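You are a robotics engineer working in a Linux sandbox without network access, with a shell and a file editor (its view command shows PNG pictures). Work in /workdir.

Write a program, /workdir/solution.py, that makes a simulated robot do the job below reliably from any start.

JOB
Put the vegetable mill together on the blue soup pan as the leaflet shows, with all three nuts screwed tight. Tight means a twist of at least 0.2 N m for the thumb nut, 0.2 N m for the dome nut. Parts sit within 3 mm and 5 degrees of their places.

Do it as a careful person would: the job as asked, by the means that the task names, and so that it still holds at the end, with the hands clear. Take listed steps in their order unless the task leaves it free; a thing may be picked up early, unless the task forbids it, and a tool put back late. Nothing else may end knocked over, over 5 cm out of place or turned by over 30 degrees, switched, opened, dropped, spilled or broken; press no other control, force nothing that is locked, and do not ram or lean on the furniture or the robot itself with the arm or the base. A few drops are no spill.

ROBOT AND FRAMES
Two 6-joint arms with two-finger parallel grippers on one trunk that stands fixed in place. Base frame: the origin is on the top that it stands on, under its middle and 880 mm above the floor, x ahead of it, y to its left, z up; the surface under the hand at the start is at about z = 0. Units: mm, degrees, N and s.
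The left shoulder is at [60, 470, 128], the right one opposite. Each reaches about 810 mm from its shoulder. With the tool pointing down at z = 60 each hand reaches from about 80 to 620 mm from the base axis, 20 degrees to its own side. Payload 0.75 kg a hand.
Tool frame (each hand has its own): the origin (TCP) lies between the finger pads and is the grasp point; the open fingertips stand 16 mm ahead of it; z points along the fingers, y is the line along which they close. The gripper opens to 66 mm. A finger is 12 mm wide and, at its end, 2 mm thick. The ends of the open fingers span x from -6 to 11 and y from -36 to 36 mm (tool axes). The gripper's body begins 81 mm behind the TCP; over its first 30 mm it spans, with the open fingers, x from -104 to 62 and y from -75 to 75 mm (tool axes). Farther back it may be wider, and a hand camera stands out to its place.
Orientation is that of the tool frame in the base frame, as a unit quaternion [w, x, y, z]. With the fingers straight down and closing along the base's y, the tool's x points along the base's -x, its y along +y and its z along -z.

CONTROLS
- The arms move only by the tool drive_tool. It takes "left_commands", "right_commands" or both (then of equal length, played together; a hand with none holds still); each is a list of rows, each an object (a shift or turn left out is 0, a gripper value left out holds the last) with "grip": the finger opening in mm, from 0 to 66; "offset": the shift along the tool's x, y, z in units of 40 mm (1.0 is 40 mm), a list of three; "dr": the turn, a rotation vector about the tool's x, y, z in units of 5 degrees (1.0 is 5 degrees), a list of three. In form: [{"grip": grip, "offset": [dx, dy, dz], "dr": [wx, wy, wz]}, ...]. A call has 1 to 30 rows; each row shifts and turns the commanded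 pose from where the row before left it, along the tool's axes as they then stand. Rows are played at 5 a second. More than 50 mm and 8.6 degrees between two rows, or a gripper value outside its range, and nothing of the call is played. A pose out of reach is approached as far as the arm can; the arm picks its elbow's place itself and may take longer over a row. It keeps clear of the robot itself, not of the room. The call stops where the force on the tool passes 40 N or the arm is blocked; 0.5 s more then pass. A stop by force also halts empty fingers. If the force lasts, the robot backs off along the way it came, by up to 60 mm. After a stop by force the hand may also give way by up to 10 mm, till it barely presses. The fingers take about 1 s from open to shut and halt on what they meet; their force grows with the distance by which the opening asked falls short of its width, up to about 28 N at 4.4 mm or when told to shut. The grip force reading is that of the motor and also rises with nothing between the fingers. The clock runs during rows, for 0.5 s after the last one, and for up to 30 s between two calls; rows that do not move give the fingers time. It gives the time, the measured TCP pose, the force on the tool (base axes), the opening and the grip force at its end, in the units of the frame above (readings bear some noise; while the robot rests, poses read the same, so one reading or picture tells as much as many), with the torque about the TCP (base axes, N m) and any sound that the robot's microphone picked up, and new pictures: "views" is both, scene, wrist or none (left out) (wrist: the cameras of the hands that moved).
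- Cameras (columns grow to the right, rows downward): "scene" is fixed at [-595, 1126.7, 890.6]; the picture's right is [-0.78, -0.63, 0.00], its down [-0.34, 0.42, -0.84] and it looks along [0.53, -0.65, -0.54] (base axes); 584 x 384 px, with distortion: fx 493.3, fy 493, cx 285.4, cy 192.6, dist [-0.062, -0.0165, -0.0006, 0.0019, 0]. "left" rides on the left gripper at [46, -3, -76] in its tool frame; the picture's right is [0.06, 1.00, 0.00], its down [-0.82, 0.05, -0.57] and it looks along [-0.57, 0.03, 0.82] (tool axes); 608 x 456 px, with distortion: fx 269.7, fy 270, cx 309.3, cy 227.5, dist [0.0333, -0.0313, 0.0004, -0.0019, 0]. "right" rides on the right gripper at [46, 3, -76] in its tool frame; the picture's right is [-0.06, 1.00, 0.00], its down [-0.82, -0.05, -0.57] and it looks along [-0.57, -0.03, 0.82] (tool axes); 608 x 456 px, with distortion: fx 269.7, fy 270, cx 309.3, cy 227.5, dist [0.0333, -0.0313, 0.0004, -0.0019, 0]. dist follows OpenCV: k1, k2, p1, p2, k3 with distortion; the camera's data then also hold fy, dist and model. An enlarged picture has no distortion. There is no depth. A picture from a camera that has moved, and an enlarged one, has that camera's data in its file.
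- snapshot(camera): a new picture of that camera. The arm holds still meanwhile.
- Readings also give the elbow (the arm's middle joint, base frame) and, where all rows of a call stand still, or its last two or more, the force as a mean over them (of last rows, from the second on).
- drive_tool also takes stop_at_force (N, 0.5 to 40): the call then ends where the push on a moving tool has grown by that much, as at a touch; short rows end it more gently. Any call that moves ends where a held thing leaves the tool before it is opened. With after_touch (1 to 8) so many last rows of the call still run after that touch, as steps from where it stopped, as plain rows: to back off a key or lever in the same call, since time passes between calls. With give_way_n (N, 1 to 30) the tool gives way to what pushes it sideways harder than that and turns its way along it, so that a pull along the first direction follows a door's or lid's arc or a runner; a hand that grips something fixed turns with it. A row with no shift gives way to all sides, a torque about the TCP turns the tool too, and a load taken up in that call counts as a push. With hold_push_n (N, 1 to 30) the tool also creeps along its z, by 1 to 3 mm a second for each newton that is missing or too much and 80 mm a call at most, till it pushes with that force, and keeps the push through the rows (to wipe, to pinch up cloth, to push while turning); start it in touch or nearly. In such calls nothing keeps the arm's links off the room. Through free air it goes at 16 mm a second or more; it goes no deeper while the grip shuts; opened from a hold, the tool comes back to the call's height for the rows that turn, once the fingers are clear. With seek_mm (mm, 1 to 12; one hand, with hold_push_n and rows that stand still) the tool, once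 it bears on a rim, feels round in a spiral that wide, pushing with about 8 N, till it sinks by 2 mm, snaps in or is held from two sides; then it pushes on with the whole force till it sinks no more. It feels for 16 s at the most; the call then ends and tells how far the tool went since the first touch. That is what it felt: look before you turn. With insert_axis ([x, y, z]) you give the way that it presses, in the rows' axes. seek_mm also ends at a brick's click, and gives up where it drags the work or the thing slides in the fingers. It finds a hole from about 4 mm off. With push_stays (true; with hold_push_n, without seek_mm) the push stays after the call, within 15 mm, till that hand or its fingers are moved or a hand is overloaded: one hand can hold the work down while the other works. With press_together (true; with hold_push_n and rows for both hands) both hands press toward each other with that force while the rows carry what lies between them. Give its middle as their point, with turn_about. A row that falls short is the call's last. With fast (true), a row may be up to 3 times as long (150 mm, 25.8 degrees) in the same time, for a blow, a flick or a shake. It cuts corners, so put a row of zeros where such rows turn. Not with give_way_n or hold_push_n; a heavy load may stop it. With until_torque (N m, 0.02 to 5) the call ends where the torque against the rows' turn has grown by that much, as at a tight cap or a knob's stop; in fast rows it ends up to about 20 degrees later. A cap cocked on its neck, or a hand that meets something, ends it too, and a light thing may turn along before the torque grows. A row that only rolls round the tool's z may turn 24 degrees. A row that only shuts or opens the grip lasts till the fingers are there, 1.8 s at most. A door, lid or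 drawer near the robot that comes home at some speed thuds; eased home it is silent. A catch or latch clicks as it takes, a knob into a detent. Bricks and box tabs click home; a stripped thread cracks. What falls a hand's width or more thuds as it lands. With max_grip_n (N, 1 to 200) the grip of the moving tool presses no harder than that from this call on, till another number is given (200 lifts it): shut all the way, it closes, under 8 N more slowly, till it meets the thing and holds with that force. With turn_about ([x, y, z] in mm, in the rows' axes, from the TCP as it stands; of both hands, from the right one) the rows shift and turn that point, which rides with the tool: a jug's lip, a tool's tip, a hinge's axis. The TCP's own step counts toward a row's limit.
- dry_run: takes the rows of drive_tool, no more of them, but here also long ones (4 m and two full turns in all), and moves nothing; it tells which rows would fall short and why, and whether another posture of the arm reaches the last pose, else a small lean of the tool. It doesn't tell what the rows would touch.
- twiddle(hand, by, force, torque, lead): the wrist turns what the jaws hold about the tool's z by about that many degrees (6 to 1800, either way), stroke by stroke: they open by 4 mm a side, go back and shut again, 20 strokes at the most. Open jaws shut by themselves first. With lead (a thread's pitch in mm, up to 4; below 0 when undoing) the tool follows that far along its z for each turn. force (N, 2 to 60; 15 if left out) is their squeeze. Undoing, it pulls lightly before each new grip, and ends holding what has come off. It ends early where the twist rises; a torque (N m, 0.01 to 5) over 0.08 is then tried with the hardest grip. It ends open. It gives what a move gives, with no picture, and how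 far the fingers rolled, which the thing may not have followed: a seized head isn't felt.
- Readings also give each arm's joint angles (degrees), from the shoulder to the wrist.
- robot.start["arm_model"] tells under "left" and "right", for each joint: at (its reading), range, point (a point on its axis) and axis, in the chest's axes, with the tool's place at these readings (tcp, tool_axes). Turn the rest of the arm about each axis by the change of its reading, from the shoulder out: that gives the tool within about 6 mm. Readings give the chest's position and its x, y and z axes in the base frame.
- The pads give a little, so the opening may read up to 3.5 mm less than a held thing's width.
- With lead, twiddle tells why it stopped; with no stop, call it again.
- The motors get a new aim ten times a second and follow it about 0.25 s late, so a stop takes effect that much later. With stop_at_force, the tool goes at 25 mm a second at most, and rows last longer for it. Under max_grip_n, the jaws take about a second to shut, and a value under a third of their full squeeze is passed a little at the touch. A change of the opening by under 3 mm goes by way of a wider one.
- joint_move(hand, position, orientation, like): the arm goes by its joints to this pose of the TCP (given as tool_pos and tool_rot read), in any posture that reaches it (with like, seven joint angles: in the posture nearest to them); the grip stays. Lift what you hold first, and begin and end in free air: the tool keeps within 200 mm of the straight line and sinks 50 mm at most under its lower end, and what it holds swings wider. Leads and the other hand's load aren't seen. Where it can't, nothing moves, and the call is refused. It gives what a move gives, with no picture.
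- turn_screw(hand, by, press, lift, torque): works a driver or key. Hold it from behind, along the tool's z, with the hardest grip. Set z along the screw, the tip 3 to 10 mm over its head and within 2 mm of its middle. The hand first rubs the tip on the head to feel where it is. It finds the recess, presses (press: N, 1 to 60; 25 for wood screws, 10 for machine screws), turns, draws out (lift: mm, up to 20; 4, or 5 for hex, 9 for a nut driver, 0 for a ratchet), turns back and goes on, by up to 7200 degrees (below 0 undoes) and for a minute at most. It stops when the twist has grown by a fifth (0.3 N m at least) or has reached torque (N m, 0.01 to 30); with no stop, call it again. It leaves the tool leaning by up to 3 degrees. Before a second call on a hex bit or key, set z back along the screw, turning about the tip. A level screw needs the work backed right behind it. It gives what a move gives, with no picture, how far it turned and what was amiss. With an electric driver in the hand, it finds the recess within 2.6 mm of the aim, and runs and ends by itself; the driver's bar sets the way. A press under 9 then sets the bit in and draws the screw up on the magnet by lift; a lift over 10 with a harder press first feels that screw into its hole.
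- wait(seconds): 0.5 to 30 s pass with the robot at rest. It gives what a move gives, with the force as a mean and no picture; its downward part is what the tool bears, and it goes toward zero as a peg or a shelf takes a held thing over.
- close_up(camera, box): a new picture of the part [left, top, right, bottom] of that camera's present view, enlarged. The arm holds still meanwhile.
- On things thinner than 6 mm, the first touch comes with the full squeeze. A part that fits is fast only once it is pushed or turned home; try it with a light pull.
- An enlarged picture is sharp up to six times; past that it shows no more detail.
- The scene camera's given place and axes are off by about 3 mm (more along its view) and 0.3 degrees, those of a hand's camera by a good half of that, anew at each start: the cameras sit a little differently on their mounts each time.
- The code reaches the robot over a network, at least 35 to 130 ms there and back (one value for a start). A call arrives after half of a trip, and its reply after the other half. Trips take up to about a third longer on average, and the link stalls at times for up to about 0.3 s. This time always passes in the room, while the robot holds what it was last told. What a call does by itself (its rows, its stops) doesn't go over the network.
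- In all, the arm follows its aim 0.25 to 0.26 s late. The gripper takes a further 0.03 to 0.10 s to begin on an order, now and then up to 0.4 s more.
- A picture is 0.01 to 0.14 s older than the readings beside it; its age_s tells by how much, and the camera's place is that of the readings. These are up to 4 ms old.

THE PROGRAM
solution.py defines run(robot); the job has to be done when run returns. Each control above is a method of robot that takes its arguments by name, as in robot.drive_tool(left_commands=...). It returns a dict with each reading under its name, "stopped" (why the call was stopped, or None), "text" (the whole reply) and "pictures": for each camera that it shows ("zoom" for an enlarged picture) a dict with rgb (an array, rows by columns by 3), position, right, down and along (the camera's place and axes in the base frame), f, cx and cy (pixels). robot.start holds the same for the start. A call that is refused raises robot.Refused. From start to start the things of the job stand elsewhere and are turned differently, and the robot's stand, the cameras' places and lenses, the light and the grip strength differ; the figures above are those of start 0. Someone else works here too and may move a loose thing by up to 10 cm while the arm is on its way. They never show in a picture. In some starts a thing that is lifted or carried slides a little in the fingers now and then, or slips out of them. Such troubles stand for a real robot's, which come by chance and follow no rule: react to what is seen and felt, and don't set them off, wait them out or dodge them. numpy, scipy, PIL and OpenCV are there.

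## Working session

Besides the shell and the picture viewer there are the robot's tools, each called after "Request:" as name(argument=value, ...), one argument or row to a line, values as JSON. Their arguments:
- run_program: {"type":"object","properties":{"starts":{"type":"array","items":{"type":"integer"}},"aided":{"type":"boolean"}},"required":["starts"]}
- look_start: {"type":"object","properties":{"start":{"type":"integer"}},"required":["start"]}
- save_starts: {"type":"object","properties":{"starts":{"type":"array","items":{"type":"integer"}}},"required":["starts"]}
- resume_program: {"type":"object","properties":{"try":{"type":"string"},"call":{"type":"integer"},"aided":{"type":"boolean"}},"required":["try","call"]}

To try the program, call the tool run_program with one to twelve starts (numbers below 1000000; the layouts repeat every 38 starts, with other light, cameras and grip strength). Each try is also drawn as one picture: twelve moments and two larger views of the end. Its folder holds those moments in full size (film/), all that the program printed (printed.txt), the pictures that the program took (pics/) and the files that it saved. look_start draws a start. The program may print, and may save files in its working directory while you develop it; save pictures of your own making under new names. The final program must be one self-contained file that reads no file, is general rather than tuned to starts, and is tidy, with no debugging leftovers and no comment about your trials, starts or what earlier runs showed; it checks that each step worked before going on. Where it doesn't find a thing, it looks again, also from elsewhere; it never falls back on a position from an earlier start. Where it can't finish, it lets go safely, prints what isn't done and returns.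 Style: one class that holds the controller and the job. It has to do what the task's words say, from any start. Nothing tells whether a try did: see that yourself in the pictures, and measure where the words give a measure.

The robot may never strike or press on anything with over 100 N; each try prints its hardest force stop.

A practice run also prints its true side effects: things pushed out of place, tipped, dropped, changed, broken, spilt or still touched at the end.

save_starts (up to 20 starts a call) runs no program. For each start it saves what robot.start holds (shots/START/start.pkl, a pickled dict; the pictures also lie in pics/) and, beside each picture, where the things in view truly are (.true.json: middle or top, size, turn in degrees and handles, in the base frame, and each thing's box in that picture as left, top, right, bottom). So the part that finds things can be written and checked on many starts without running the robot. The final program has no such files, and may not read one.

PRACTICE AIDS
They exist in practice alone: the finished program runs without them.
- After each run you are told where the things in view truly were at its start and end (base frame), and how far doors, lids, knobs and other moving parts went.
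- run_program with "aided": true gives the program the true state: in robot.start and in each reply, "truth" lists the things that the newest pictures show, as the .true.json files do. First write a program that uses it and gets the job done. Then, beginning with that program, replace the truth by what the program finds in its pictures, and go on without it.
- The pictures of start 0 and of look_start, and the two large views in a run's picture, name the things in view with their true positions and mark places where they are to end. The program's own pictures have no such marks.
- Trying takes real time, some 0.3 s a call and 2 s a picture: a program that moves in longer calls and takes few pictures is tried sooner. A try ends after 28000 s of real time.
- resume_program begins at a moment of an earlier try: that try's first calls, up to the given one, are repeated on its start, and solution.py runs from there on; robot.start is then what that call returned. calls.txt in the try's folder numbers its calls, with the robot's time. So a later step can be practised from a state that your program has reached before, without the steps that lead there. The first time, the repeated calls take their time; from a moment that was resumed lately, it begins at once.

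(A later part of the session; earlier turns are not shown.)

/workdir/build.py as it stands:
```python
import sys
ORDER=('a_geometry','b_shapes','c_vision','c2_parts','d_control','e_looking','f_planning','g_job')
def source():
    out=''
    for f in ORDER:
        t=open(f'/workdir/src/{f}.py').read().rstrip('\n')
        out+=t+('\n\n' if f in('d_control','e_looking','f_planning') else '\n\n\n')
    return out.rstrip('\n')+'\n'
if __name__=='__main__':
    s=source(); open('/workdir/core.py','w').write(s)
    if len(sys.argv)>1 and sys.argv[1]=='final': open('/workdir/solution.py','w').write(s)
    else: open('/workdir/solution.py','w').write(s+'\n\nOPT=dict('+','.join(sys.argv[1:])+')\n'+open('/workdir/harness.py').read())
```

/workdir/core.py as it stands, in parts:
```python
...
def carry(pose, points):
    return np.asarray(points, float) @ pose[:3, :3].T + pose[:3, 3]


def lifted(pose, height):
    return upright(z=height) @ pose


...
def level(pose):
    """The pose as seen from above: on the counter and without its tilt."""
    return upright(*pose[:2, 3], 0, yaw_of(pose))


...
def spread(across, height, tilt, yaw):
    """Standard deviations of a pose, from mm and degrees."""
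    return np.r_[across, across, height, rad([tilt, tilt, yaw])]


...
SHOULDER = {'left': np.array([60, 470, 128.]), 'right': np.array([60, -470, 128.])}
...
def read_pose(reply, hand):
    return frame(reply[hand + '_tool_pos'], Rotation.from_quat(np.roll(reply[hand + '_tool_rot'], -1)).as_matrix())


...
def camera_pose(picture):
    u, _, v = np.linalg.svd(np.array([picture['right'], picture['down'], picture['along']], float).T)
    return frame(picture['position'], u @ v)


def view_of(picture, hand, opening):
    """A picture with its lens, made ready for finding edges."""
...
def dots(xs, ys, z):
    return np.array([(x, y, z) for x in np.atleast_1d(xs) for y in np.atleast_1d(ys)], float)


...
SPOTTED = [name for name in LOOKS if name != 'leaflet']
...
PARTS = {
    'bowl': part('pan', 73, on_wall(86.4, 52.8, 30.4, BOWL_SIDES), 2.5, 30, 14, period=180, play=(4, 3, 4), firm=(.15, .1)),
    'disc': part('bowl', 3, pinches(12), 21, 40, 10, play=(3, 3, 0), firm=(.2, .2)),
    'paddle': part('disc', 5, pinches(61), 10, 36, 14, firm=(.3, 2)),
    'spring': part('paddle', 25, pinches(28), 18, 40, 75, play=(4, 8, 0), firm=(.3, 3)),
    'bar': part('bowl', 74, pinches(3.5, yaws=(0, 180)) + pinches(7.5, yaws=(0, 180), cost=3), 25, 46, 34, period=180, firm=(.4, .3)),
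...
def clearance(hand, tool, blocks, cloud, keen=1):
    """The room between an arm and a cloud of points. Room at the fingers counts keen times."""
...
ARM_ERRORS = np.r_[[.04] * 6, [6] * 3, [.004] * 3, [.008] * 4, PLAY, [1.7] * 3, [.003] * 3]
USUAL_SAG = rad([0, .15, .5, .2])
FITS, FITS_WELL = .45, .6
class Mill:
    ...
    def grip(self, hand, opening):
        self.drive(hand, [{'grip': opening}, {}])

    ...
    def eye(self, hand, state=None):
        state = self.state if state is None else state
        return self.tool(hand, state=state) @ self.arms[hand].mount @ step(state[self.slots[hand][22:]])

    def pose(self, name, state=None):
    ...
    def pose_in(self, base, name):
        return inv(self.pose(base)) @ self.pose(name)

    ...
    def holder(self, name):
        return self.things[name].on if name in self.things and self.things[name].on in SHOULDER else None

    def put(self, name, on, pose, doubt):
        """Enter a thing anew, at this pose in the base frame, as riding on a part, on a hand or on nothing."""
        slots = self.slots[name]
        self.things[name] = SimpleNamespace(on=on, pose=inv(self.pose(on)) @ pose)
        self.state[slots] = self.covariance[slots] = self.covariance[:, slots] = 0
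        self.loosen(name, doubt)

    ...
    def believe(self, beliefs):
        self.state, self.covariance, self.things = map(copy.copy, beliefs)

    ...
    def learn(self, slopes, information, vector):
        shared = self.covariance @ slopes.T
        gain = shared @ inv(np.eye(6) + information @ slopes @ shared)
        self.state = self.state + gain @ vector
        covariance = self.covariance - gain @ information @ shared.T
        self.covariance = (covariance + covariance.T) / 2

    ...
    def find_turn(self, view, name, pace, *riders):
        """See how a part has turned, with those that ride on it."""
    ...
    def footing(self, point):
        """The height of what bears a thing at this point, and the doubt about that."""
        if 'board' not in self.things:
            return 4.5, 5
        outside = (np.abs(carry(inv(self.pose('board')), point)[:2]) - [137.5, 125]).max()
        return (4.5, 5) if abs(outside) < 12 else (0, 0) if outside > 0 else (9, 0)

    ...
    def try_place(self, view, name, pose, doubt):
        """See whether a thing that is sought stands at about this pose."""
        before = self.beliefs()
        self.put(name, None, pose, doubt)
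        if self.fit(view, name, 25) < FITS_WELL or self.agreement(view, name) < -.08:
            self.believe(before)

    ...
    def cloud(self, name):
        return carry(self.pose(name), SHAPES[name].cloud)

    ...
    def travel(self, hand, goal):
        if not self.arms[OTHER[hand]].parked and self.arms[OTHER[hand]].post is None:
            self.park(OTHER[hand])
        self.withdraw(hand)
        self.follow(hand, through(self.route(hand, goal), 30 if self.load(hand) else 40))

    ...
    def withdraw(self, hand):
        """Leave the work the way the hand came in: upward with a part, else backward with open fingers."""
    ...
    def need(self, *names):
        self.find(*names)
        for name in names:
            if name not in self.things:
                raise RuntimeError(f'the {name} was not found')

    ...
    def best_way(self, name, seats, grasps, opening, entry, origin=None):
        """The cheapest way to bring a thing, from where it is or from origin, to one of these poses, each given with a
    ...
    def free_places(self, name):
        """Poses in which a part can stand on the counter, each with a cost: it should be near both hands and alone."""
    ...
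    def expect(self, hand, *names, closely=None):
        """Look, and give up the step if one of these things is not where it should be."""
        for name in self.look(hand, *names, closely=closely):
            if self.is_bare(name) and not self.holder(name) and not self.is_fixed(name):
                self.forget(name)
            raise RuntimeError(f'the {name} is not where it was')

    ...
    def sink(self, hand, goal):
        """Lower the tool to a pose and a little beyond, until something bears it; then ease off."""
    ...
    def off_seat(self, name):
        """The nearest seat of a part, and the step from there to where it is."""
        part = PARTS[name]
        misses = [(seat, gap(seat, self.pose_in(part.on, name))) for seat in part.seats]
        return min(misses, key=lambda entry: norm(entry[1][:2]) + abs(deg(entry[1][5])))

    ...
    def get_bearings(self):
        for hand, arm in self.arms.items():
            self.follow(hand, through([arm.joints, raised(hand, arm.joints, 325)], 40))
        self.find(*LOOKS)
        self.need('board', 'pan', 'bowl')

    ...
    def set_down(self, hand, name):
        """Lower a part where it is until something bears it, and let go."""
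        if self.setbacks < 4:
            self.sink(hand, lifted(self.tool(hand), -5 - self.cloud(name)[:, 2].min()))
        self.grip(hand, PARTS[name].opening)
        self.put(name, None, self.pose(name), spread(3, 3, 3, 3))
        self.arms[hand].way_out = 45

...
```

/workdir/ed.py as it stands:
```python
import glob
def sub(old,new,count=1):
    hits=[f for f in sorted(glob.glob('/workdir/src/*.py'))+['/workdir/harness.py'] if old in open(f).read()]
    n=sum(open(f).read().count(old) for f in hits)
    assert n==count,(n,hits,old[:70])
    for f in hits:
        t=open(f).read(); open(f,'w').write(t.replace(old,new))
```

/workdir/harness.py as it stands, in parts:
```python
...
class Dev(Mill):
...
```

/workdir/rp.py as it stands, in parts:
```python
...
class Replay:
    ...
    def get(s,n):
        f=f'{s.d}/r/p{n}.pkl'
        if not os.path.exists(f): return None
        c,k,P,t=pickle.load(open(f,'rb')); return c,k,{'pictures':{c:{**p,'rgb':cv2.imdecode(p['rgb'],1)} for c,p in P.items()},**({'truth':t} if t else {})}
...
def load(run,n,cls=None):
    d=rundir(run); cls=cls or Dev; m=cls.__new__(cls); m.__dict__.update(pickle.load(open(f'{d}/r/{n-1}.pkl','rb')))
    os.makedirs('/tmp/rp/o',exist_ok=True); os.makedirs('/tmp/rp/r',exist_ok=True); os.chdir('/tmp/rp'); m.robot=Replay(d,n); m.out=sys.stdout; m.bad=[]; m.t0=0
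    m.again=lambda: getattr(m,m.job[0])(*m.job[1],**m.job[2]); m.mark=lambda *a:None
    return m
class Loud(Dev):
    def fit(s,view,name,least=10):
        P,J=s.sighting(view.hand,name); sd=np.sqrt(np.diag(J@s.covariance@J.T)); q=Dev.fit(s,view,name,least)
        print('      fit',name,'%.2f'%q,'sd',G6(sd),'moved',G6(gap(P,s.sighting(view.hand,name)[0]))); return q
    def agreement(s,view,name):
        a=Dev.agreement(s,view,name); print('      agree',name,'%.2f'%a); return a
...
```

```bash
cd /workdir; awk '$1>=60 && $1<=105' runs/049_start120/out.txt | grep -E "TEXT|way|route" | cut -c1-330; grep -n "fell short\|out of reach" runs/04[6-9]*/out.txt | grep -v TROUBLE | cut -c1-100 | head -20; sed -n 60,157p src/a_geometry.py; sed -n 1,30p runs/049_start120/calls.txt | cut -c1-200 | tail -3; grep -E "^ *68 " runs/049_start120/calls.txt | cut -c1-600
```

```text
63   way bowl 0.3 left (37 -78 53) lean 30 (300 333 73)
63   way bowl inf None
64   route l (76 620 96) z [124, 124, 120, 90] q (126 -39 155 -30 72 21) 0.1s
68   TEXT left hand out of reach, approached as far as the arm can: row 2 (row 2: the arm would meet the robot's body; short by 9.0 mm and 0.0 degrees) | left joints allow a turn about the tool's z of: [100.0, 0.0]
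71   way bowl 0.6 left (37 -78 53) lean 30 (300 332 73)
71   way bowl inf None
72   route l (76 619 96) z [106, 106, 91, 91] q (126 -40 156 -30 72 21) 0.0s
75   TEXT left hand out of reach, approached as far as the arm can: row 1 (row 1: the arm would meet the robot's body; short by 6.0 mm and 0.0 degrees) | left joints allow a turn about the tool's z of: [100.0, 0.0]
78   way bowl 1.0 left (37 -78 53) lean 30 (300 332 73)
78   way bowl inf None
79   route l (77 619 96) z [107, 107, 91, 91] q (126 -40 156 -30 72 20) 0.0s
82   TEXT left hand out of reach, approached as far as the arm can: row 1 (row 1: the arm would meet the robot's body; short by 9.0 mm and 0.0 degrees) | left joints allow a turn about the tool's z of: [100.0, 0.0]
85   way bowl 1.7 left (37 -78 53) lean 30 (300 332 73)
85   way bowl inf None
86   route l (77 619 96) z [111, 111, 91, 91] q (126 -41 156 -30 72 20) 0.0s
89   TEXT left hand out of reach, approached as far as the arm can: row 1 (row 1: the arm would meet the robot's body; short by 6.0 mm and 0.0 degrees) | left joints allow a turn about the tool's z of: [100.0, 0.0]
92   way bowl 3.4 left (-37 -78 53) lean 30 (300 332 73)
92   way bowl inf None
93   route l (73 713 96) z [108, 108, 90, 90] q (105 -4 127 -22 77 -133) 0.0s
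runs/049_start120/out.txt:74:68   TEXT left hand out of reach, approached as far as the arm can: row
runs/049_start120/out.txt:82:75   TEXT left hand out of reach, approached as far as the arm can: row
runs/049_start120/out.txt:90:82   TEXT left hand out of reach, approached as far as the arm can: row
runs/049_start120/out.txt:98:89   TEXT left hand out of reach, approached as far as the arm can: row
def backed(tool, distance):
    return tool @ upright(z=-distance)


def yaw_of(pose):
    return deg(np.arctan2(pose[1, 0], pose[0, 0]))


def level(pose):
    """The pose as seen from above: on the counter and without its tilt."""
    return upright(*pose[:2, 3], 0, yaw_of(pose))


def wrapped(angle, period=360):
    return (angle + period / 2) % period - period / 2


def spread(across, height, tilt, yaw):
    """Standard deviations of a pose, from mm and degrees."""
    return np.r_[across, across, height, rad([tilt, tilt, yaw])]


# ---------------------------------------------------------------- arms

SHOULDER = {'left': np.array([60, 470, 128.]), 'right': np.array([60, -470, 128.])}
OTHER = {'left': 'right', 'right': 'left'}
UPPER_ARM, FOREARM, HAND_LENGTH, ELBOW_CRANK = 305.94, 300., 200., np.arctan2(60, 300)
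JOINT_MIN, JOINT_MAX = rad([-170, -100, 20, -170, 5, -172]), rad([170, 68, 174, 170, 123, 172])
JOINT_STIFFNESS = np.array([75, 76, 145, 32, 38, 14.])
JOINT_STICTION = rad([.15, 1., .52, .16, .28, .15])
LEVERS = np.array([550, 550, 400, 250, 250, 120])
DOWN = frame(rotation=np.diag([-1., 1, -1]))


def elbow_at(hand, joints):
    return SHOULDER[hand] + rz(joints[0]) @ ry(joints[1] + ELBOW_CRANK)[:, 2] * UPPER_ARM


def forward(hand, joints):
    forearm = rz(joints[0]) @ ry(joints[1] + joints[2])
    tool = forearm @ rz(joints[3]) @ ry(joints[4]) @ rz(joints[5])
    return frame(elbow_at(hand, joints) + forearm[:, 2] * FOREARM + tool[:, 2] * HAND_LENGTH, tool)


def jacobian(hand, joints):
    tool, elbow, base = forward(hand, joints), elbow_at(hand, joints), rz(joints[0])
    forearm = base @ ry(joints[1] + joints[2])
    axes = np.array([base[:, 2], base[:, 1], base[:, 1], forearm[:, 2], forearm @ rz(joints[3])[:, 1], tool[:3, 2]])
    pivots = np.array([SHOULDER[hand]] * 2 + [elbow] + [elbow + forearm[:, 2] * FOREARM] * 3)
    return np.c_[np.cross(axes, tool[:3, 3] - pivots), axes].T


def to_wrist(hand, tool):
    return tool[:3, 3] - tool[:3, 2] * HAND_LENGTH - SHOULDER[hand]


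def inverse(hand, tool):
    wrist = to_wrist(hand, tool)
    swing, length = np.arctan2(wrist[1], wrist[0]), norm(wrist)
    bend = np.arccos(np.clip((length ** 2 - UPPER_ARM ** 2 - FOREARM ** 2) / (2 * UPPER_ARM * FOREARM), -1, 1))
    lean = np.arccos(wrist[2] / length) - np.arctan2(FOREARM * np.sin(bend), UPPER_ARM + FOREARM * np.cos(bend))
    rest = (rz(swing) @ ry(lean + bend)).T @ tool[:3, :3]
    return np.array([swing, lean - ELBOW_CRANK, bend + ELBOW_CRANK, np.arctan2(rest[1, 2], rest[0, 2]),
                     np.arccos(np.clip(rest[2, 2], -1, 1)), np.arctan2(rest[2, 1], -rest[2, 0])])


def strain(hand, tool):
    """What a tool pose costs the arm: 0 at ease, more near its limits, infinite beyond them."""
    length = norm(to_wrist(hand, tool))
    if not 150 < length < 602.5:
        return np.inf
    joints = inverse(hand, tool)
    spare = deg(np.minimum(joints - JOINT_MIN, JOINT_MAX - joints))[[0, 1, 3, 4, 5]].min()
    return np.inf if spare < 7 else (max(0, length - 560) / 22) ** 2 + (max(0, 20 - spare) / 10) ** 2


def raised(hand, joints, height):
    """The posture with the tool lifted to that height, drawn in where the arm is too short for it."""
    tool = forward(hand, joints)
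    wrist = to_wrist(hand, tool)
    high = wrist + [0, 0, max(0, height - tool[2, 3])]
    high[:2] *= min(1, np.sqrt(max(max(585, norm(wrist)) ** 2 - high[2] ** 2, 1e4)) / norm(high[:2]))
    return np.clip(inverse(hand, frame(high - wrist) @ tool), JOINT_MIN, JOINT_MAX)


def through(postures, pace):
    """Postures along a chain of them, so close that no part of the hand moves much more than pace."""
    path = []
    for a, b in zip(postures, postures[1:]):
        count = int(np.ceil((np.abs(b - a) * LEVERS).max() / pace - .01))
        path += list(np.linspace(a, b, count + 1)[1:])
    return path or [postures[-1]]


def read_pose(reply, hand):
    return frame(reply[hand + '_tool_pos'], Rotation.from_quat(np.roll(reply[hand + '_tool_rot'], -1)).as_matrix())


28 50.7 s close_up
29 51.0 s close_up
30 52.6 s drive_tool
68 118.0 s drive_tool
```

```bash
cd /workdir; cat > /tmp/pl.py <<'E'
import sys; sys.path.insert(0,'/workdir')
from rp import *
for d in sorted(glob.glob('/workdir/runs/04[789]_*')):
    L=[l.split()[0] for l in open(d+'/out.txt') if 'STEP fit_bowl try 0' in l]
    if not L: continue
    m=Dev.__new__(Dev); m.__dict__.update(pickle.load(open(f'{d}/ck/{L[0]}.pkl','rb')))
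    row=[]
    for n in m.things:
        P=m.pose(n); f=m.footing(P[:3,3]) if n not in('board','pan','bowl','leaflet') else (0,0)
        row.append('%s %.0f/%.0f'%(n[:2],P[2,3]-f[0],deg(np.arccos(min(1,P[2,2])))))
    print(d[-8:].strip('_'),L[0],[ '%.1f'%np.abs(m.state[m.slots[h]]/ARM_ERRORS).max() for h in SHOULDER],' '.join(row))
E
python3 /tmp/pl.py
```

```text
start41 79 ['3.3', '1.8'] di -9/3 bo -0/0 pa 4/1 sp -0/0 nu 0/0 bo 0/2 cr -0/0 do 0/0 nu -0/0 le 0/0 ba 13/0 pa 0/0
start42 38 ['1.6', '1.6'] di -1/0 pa -0/0 bo -0/0 pa 2/1 nu -3/0 cr -0/1 le 1/0 bo 0/0 ba 12/1 do -0/0 sp 0/0 nu -0/0
start46 38 ['1.3', '2.3'] di 1/0 pa 0/0 bo -0/0 cr -0/0 do 0/0 pa 4/1 le 0/0 nu -0/0 ba 12/0 sp 0/0 nu -0/0 bo 0/0
start47 33 ['1.4', '0.8'] di 1/1 ba 12/1 bo -0/0 pa 4/1 do -0/0 sp 0/1 nu -0/0 nu -0/0 pa 0/0 bo 0/0 cr 0/1 le 0/0
start51 46 ['1.1', '1.9'] di -4/0 pa 0/0 bo -0/0 do -0/0 nu -0/0 ba 10/2 pa 2/1 le 1/0 bo 0/0 sp -0/1 cr 0/1 nu -0/1
start54 32 ['1.0', '1.0'] pa 0/0 bo -0/0 do 0/0 di 3/0 ba 13/2 pa 5/0 cr -0/0 sp -0/0 nu -0/0 nu -0/0 le 1/1 bo 0/0
start61 49 ['2.2', '1.7'] di 1/4 bo 0/1 pa 3/2 cr -1/0 do -0/0 le 0/0 ba 11/2 sp -0/0 nu -0/0 nu -0/0 bo -0/1 pa -0/0
start64 42 ['0.9', '1.0'] di 0/0 cr 0/0 do -1/0 nu -1/0 bo -0/0 bo -0/0 pa 4/0 sp -0/0 nu -0/0 le 1/0 ba 12/1 pa 0/0
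start68 30 ['1.0', '0.9'] di 4/0 ba 12/1 bo -0/0 pa 3/1 cr 0/0 do -0/0 sp -0/0 nu -0/0 nu -0/0 le 1/0 bo -0/0 pa 0/0
start71 41 ['1.6', '2.0'] di -0/0 pa 0/0 bo -0/0 pa 4/0 do 0/0 nu -0/0 le 1/0 bo 0/0 ba 12/1 cr -0/0 nu -0/0 sp -0/0
start75 28 ['1.4', '1.1'] ba 12/1 bo -0/0 pa 4/1 cr 0/1 do -0/1 sp -0/0 nu -0/0 nu -0/0 di 1/0 pa 0/0 le 0/0 bo -0/0
start95 50 ['1.2', '1.4'] di 1/0 pa 0/0 bo -0/0 cr 0/1 do -0/0 le 0/0 pa 0/16 sp 0/1 nu -0/0 bo 0/0 nu 0/0 ba 10/1
start100 38 ['0.9', '1.1'] pa 0/0 bo -0/0 cr -0/1 do 0/0 bo 0/0 di 2/1 le 1/1 ba 12/1 pa 5/1 sp -0/1 nu -0/0 nu -0/0
start103 43 ['1.3', '1.1'] pa 0/0 cr 1/1 do -3/0 di 3/0 bo -0/0 pa 6/0 nu -0/1 le 1/0 ba 13/0 nu -0/1 bo -0/0 sp -0/0
start105 75 ['1.8', '1.2'] di -0/0 pa 0/0 pa 4/0 do -4/1 ba 12/1 bo -0/0 sp -0/0 nu -0/0 nu -0/0 le 1/1 bo 0/0 cr 0/0
start107 45 ['0.8', '1.3'] pa 0/0 bo 0/0 cr -0/0 do -0/0 di 1/0 nu -0/0 le 0/0 ba 12/1 pa 3/0 nu -0/0 bo 0/0 sp -0/0
start108 34 ['1.0', '1.4'] di 1/0 ba 12/3 bo -0/0 pa 4/0 cr 0/0 do -0/0 sp -0/0 nu -0/0 nu -0/0 le 0/0 bo -0/0 pa 0/0
start110 32 ['1.1', '0.7'] ba 13/0 bo -0/0 pa 4/0 sp -0/1 nu -0/0 di 0/1 cr 0/1 do -0/0 nu -0/0 le 0/0 bo 0/0 pa 0/0
start111 31 ['1.2', '1.0'] pa 0/0 cr -1/1 do -2/1 nu -3/0 di 0/0 ba 12/2 sp -2/0 nu -2/0 bo -0/0 pa 2/0 le 0/1 bo -0/0
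start112 34 ['0.6', '1.3'] pa 0/0 cr -0/1 do -2/0 nu -2/0 di 0/1 bo -0/0 pa 3/0 nu 0/0 le 0/0 bo 0/0 sp -0/0 ba 12/2
start87 35 ['0.8', '1.4'] pa 0/0 cr -1/0 do -2/0 nu -4/0 nu -4/0 di -0/0 bo -0/0 pa 3/0 le 1/0 ba 11/2 sp 0/0 bo 0/0
start91 37 ['1.3', '0.9'] di -1/0 pa 0/0 cr 1/1 ba 13/0 bo -0/0 pa 4/1 do -0/0 sp -0/0 nu -0/0 nu -0/0 le 1/0 bo 0/0
start94 38 ['1.7', '1.4'] di -4/0 pa 0/0 cr -1/1 do -1/0 nu -3/0 ba 11/1 bo -0/0 pa 3/1 sp -0/0 nu 2/0 le 1/1 bo -0/0
start98 55 ['1.9', '1.5'] pa -0/0 bo 0/0 cr -0/0 pa 4/2 do -0/1 le 0/0 bo 0/0 ba 6/4 sp 0/0 nu -0/1 nu -0/0 di -0/1
start114 38 ['0.9', '1.0'] pa 0/0 bo -0/0 cr 0/0 do -0/0 di 0/1 le 1/0 pa 4/0 sp -0/0 nu -0/0 ba 11/1 nu -0/0 bo -0/0
start116 40 ['1.4', '1.6'] di 1/0 pa 0/0 bo -0/0 cr 0/0 do 0/0 bo -0/0 pa 3/2 le 0/0 nu -0/0 nu -0/0 ba 13/1 sp -0/1
start120 44 ['1.2', '1.3'] di 1/0 pa 0/0 bo -0/0 cr -0/0 do -0/0 nu -0/0 le 1/0 bo 0/0 pa 2/1 ba 12/2 sp -0/0 nu -0/0
start121 36 ['1.6', '1.1'] pa 0/0 do 3/0 di -0/0 ba 11/0 bo -0/0 pa 3/1 cr -0/1 sp 0/0 nu -0/0 nu -0/1 le 1/0 bo 0/0
start123 33 ['1.5', '0.9'] ba 9/1 bo -0/0 pa 4/0 do -0/0 sp -0/1 nu -0/0 nu -0/0 le 0/0 bo -0/0 di 0/0 pa 0/0 cr 0/1
start126 37 ['1.4', '1.4'] di 2/0 cr 1/1 nu -2/0 nu -1/0 ba 13/1 bo -0/0 pa 4/0 do -0/1 sp 0/0 le -0/0 bo 0/0 pa 0/0
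start127 67 ['1.9', '1.7'] pa 0/0 bo -0/0 do -0/0 nu -0/0 ba 11/3 pa 6/1 le -0/1 bo -0/0 sp 0/1 di 2/0 cr 0/0 nu -0/0
start130 42 ['1.3', '1.2'] pa 0/0 bo -0/0 cr -0/1 do -0/0 nu -1/0 le 0/0 bo 0/0 di 1/0 pa 4/0 ba 13/1 sp -0/0 nu -0/0
start135 44 ['1.3', '1.2'] di 1/1 bo 0/0 pa 3/1 nu -0/0 le 1/0 pa -0/0 bo 0/1 cr 0/0 do -0/0 sp -6/0 ba 12/1 nu -0/0
start141 41 ['1.1', '1.3'] di -14/11 cr -3/0 do -4/0 bo 0/0 pa 0/0 ba 13/1 pa 2/1 nu -7/0 bo -0/0 sp 0/0 nu -0/0 le 0/1
start142 45 ['1.0', '2.3'] di 5/4 do -1/0 nu -2/0 bo 0/0 ba 12/1 bo -0/0 pa 4/1 sp 0/1 nu -0/0 cr 0/0 le -0/1 pa 0/0
start151 37 ['1.1', '1.0'] di -1/1 do -2/0 pa 0/0 bo 0/0 pa 4/0 sp -6/1 ba 13/2 bo -0/0 cr -0/1 nu -0/0 nu -0/0 le -0/0
```

```bash
cd /workdir; cp -r src src_049; cat > /tmp/e50.py <<'E'
import sys; sys.path.insert(0,'/workdir')
from ed import sub
# swing
sub("""        for slack, swing in [*product(slacks, [0]), *product([2] if hand else [], (10, -10, 20, -20, 32, -32))]:
""","""        swings = (10, -10, 20, -20, 32, -32) if hand and name != 'spring' else ()
        for slack, swing in [*product(slacks, [0]), *product([2], swings)]:
""")
sub("""            best = max(best, (quality - .04 * slack, quality, self.beliefs()), key=lambda entry: entry[0])
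""","""            best = max(best, (quality - .04 * slack - .06 * bool(swing), quality, self.beliefs()), key=lambda entry: entry[0])
""")
# bearings
sub("""        self.things, self.lost, self.hints, self.done, self.setbacks, self.pan_home = {}, {}, {}, [], 0, None
""","""        self.things, self.lost, self.hints, self.done, self.setbacks, self.pan_home = {}, {}, {}, [], 0, None
""")
sub("""        self.state = np.zeros(sum(sizes.values()))
        self.covariance = np.zeros((len(self.state),) * 2)
        self.arms = {}
        for hand in SHOULDER:
            tool, slots, picture = read_pose(robot.start, hand), self.slots[hand], robot.start['pictures'][hand]
""","""        self.arms = {}
        for hand in SHOULDER:
            tool, picture = read_pose(robot.start, hand), robot.start['pictures'][hand]
""")
sub("""                way_out=0, wide=66, views=0, view=view_of(picture, hand, 66), mount=inv(tool) @ camera_pose(picture))
            self.state[slots[12:16]], self.covariance[slots, slots] = USUAL_SAG, ARM_ERRORS ** 2
""","""                way_out=0, wide=66, view=view_of(picture, hand, 66), mount=inv(tool) @ camera_pose(picture))
        self.forget_all()
""")
sub("""    def beliefs(self):""","""    def forget_all(self):
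        size = sum(map(len, self.slots.values()))
        self.state, self.covariance, self.things = np.zeros(size), np.zeros((size, size)), {}
        for hand, arm in self.arms.items():
            slots, arm.views = self.slots[hand], 0
            self.state[slots[12:16]], self.covariance[slots, slots] = USUAL_SAG, ARM_ERRORS ** 2

    def beliefs(self):""")
sub("""    def get_bearings(self):
""","""    def get_bearings(self):
        \"\"\"Find everything. A part that seems sunk into what bears it shows that some fit was false.\"\"\"
""")
sub("""        self.need('board', 'pan', 'bowl')
""","""        self.need('board', 'pan', 'bowl')
        places = {name: self.pose(name)[:3, 3] for name in PARTS if name in self.things}
        if self.setbacks < 4 and any(place[2] < self.footing(place)[0] - 7.5 for place in places.values()):
            self.hints.update(places)
            self.forget_all()
            raise RuntimeError('the views do not agree')
""")
# level seats
sub("""            return aside @ lifted(self.pose(base) @ seat, height) @ self.pose_in(name, hand)
""","""            mouth = self.pose(base) @ lifted(seat, entry)
            return aside @ lifted(level(mouth), mouth[2, 3] - entry + height) @ self.pose_in(name, hand)
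""")
# pinned paddle
sub("""        return [name for name in names if not found.get(name) and counts[name] >= 20]
""","""        if 'bar' in self.done:
            self.keep_upright('paddle')
        return [name for name in names if not found.get(name) and counts[name] >= 20]

    def keep_upright(self, name):
        \"\"\"Learn from the fact that a part can hardly lean on its seat.\"\"\"
        information = np.diag([0, 0, 0, 1, 1, 0]) / rad(.5) ** 2
        self.learn(np.eye(len(self.state))[self.slots[name]], information, -information @ self.off_seat(name)[1])
""")
sub("""period=360, play=(3, 11, 15)),""","""period=360,
                  play=(3.5, 11, 15), firm=(1.5, 5)),""")
# floor
sub("""            room = min(clearance(hand, tool, blocks, cloud, keen=3) for tool in tools)
""","""            room = min(min(clearance(hand, tool, blocks, cloud, keen=3), carry(tool, BODY)[:, 2].min() - 12) for tool in tools)
""")
sub("""        lowest = np.r_[dots(0, (-35, 35), 16), dots((-104, 64), (-30, 30), -81), dots((-60, 60), (-60, 60), -220)]
""","""        lowest = np.r_[dots(0, (-35, 35), 16), BODY]
""")
sub("""ALL_WAYS = ""","""BODY = np.r_[dots((-104, 64), (-30, 30), -81), dots(0, (-75, 75), -81), dots((-60, 60), (-60, 60), -220)]
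ALL_WAYS = """)
# short reach
sub("""(max(0, length - 560) / 22) ** 2 + (max(0, 20 - spare) / 10) ** 2""","""(max(0, length - 560, 240 - length) / 22) ** 2 + (max(0, 20 - spare) / 10) ** 2""")
# set aside
sub("""        self.put(name, hand, self.pose(name), spread(1 + lever / 40, 1 + lever / 40, 2, 2))
""","""        self.arms[hand].hold = self.pose_in(hand, name)
        self.put(name, hand, self.pose(name), spread(1 + lever / 40, 1 + lever / 40, 2, 2))
""")
sub("""    def touched(self, *names):""","""    def set_down(self, hand, name):
        \"\"\"Lower a part where it is until something bears it, and let go.\"\"\"
        self.sink(hand, lifted(self.tool(hand), -5 - self.cloud(name)[:, 2].min()))
        self.let_go(hand, name)

    def let_go(self, hand, name):
        self.grip(hand, PARTS[name].opening)
        self.put(name, None, self.pose(name), spread(3, 3, 3, 3))
        self.arms[hand].way_out = 45

    def set_aside(self, hand, name):
        \"\"\"Put a part on a free place for a new grip, as if it still lay in the fingers as it was taken.\"\"\"
        self.put(name, hand, self.tool(hand) @ self.arms[hand].hold, spread(2, 2, 2, 2))
        cost, _, grasp, place = self.best_way(name, self.free_places(name), (), PARTS[name].opening, 10)
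        if cost < np.inf:
            self.travel(hand, lifted(place @ grasp, 45))
            self.set_down(hand, name)
            self.withdraw(hand)
            self.expect(hand, name)

    def touched(self, *names):""")
sub("""    def set_down(self, hand, name):
        \"\"\"Lower a part where it is until something bears it, and let go.\"\"\"
        if self.setbacks < 4:
            self.sink(hand, lifted(self.tool(hand), -5 - self.cloud(name)[:, 2].min()))
        self.grip(hand, PARTS[name].opening)
        self.put(name, None, self.pose(name), spread(3, 3, 3, 3))
        self.arms[hand].way_out = 45

""","")
sub("""            elif name:
                self.set_down(hand, name)
""","""            elif name:
                (self.set_down if self.setbacks < 5 else self.let_go)(hand, name)
""")
sub("""        part = PARTS[name]
        for _ in range(8):
            self.need(name, part.on)
""","""        part = PARTS[name]
        if self.holder(name) and self.setbacks % 4 == 3:
            self.set_aside(self.holder(name), name)
        for _ in range(8):
            self.need(name, part.on)
""")
sub("for self.setbacks in range(8):","for self.setbacks in range(11):")
sub("25 + 3 * self.setbacks","25 + 2 * self.setbacks")
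# lost on seat
sub("""    def try_place(self, view, name, pose, doubt):
        \"\"\"See whether a thing that is sought stands at about this pose.\"\"\"
        before = self.beliefs()
        self.put(name, None, pose, doubt)
        if self.fit(view, name, 25) < FITS_WELL or self.agreement(view, name) < -.08:
            self.believe(before)
""","""    def try_place(self, view, name, pose, doubt, any_yaw=False):
        \"\"\"See whether a thing that is sought stands at about this pose.\"\"\"
        before = self.beliefs()
        self.put(name, None, pose, doubt)
        if any_yaw:
            self.find_turn(view, name, 15)
        if self.fit(view, name, 25) < FITS_WELL or not any_yaw and self.agreement(view, name) < -.08:
            self.believe(before)

    def try_seats(self, view, name):
        \"\"\"See whether a part that was lost over a seat has come to rest on it.\"\"\"
        part = PARTS.get(name)
        if part and name in self.lost and part.on in self.things:
            seat = min((self.pose(part.on) @ seat for seat in part.seats), key=lambda seat: norm(seat - self.lost[name]))
            if norm((seat - self.lost[name])[:2, 3]) < 50:
                self.try_place(view, name, lifted(seat, part.rest), spread(2.5, 1.5, 3, 5), any_yaw=True)
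""")
sub("""        for name in [name for name in SPOTTED if name not in self.things]:
            if name == 'board'""","""        for name in [name for name in SPOTTED if name not in self.things]:
            self.try_seats(view, name)
        for name in [name for name in SPOTTED if name not in self.things]:
            if name == 'board'""")
E
python3 /tmp/e50.py && python3 build.py bad=12 && sed -n 20,60p rp.py; for n in 184 191 197 200; do ls runs/049_start151/r | grep -E "^(18[0-9]|19[0-9]|20[0-9]).pkl" | tr '\n' ' '; break; done
```

```text
        c=(v.centre-box[:2]+.5)*k-.5; N=np.array([[p['f']*k,0,c[0]],[0,p['f']*k,c[1]],[0,0,1]])
        m=cv2.initUndistortRectifyMap(K,np.array(v.lens,float),None,N,(608,456),cv2.CV_32FC1)
        q={x:p[x] for x in('position','right','down','along')}; q.update(rgb=cv2.remap(p['rgb'],*m,cv2.INTER_CUBIC),f=p['f']*k,cx=c[0],cy=c[1]); return {'pictures':{'zoom':q}}
def rundir(run): return f'/workdir/runs/{run}' if os.path.isdir(f'/workdir/runs/{run}') else sorted(glob.glob(f'/workdir/runs/{run}*'))[-1]
def marks(run): return sorted(int(os.path.basename(f)[:-4])+1 for f in glob.glob(rundir(run)+'/r/[0-9]*.pkl'))
def load(run,n,cls=None):
    d=rundir(run); cls=cls or Dev; m=cls.__new__(cls); m.__dict__.update(pickle.load(open(f'{d}/r/{n-1}.pkl','rb')))
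    os.makedirs('/tmp/rp/o',exist_ok=True); os.makedirs('/tmp/rp/r',exist_ok=True); os.chdir('/tmp/rp'); m.robot=Replay(d,n); m.out=sys.stdout; m.bad=[]; m.t0=0
    m.again=lambda: getattr(m,m.job[0])(*m.job[1],**m.job[2]); m.mark=lambda *a:None
    return m
class Loud(Dev):
    def fit(s,view,name,least=10):
        P,J=s.sighting(view.hand,name); sd=np.sqrt(np.diag(J@s.covariance@J.T)); q=Dev.fit(s,view,name,least)
        print('      fit',name,'%.2f'%q,'sd',G6(sd),'moved',G6(gap(P,s.sighting(view.hand,name)[0]))); return q
    def agreement(s,view,name):
        a=Dev.agreement(s,view,name); print('      agree',name,'%.2f'%a); return a
if __name__=='__main__':
    for n in sys.argv[2].split(','):
        print(load(sys.argv[1],int(n),Loud if len(sys.argv)>3 else Dev).again())
183.pkl 186.pkl 190.pkl 193.pkl 196.pkl 199.pkl 202.pkl 206.pkl 
```

```bash
cd /workdir; ls; wc -l src/*; cat build.py | head -60
```

```text
__pycache__
armfit.py
ba.py
ba0.pkl
ba1.pkl
ba2.py
build.py
ck
core.py
ctl.py
dev.py
dims.json
e1.py
ed.py
est.py
fine.py
geo.py
grid.py
harness.py
harness_names.py
kin.py
lay.py
mem.sh
nl.sh
o.sh
osh.py
ov.py
parts.py
pics
plan.py
rep.sh
rig.py
rp.py
runs
sheet.py
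shots
show.py
sm.sh
solution.py
src
src_046
src_047
src_048
src_049
start0
t1.py
t_bar.py
t_cal.py
t_cen.py
t_cmd.py
t_creep.py
t_cue.py
t_dbg.py
t_dbg2.py
t_det.py
t_dome.py
t_edge.py
t_est.py
t_grip.py
t_held.py
t_knob.py
t_leaf.py
t_mast.py
t_mv.py
t_nut.py
t_off.py
t_one.py
t_plan.py
t_reg.py
t_rel.py
t_sp.py
t_sp2.py
t_sp3.py
t_sp4.py
t_st.py
t_sur.py
tt.py
tw.sh
v
vis.py
xp.py
   157 src/a_geometry.py
   169 src/b_shapes.py
   101 src/c2_parts.py
   232 src/c_vision.py
   262 src/d_control.py
   310 src/e_looking.py
   269 src/f_planning.py
   416 src/g_job.py
  1916 total
import sys
ORDER=('a_geometry','b_shapes','c_vision','c2_parts','d_control','e_looking','f_planning','g_job')
def source():
    out=''
    for f in ORDER:
        t=open(f'/workdir/src/{f}.py').read().rstrip('\n')
        out+=t+('\n\n' if f in('d_control','e_looking','f_planning') else '\n\n\n')
    return out.rstrip('\n')+'\n'
if __name__=='__main__':
    s=source(); open('/workdir/core.py','w').write(s)
    if len(sys.argv)>1 and sys.argv[1]=='final': open('/workdir/solution.py','w').write(s)
    else: open('/workdir/solution.py','w').write(s+'\n\nOPT=dict('+','.join(sys.argv[1:])+')\n'+open('/workdir/harness.py').read())
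```

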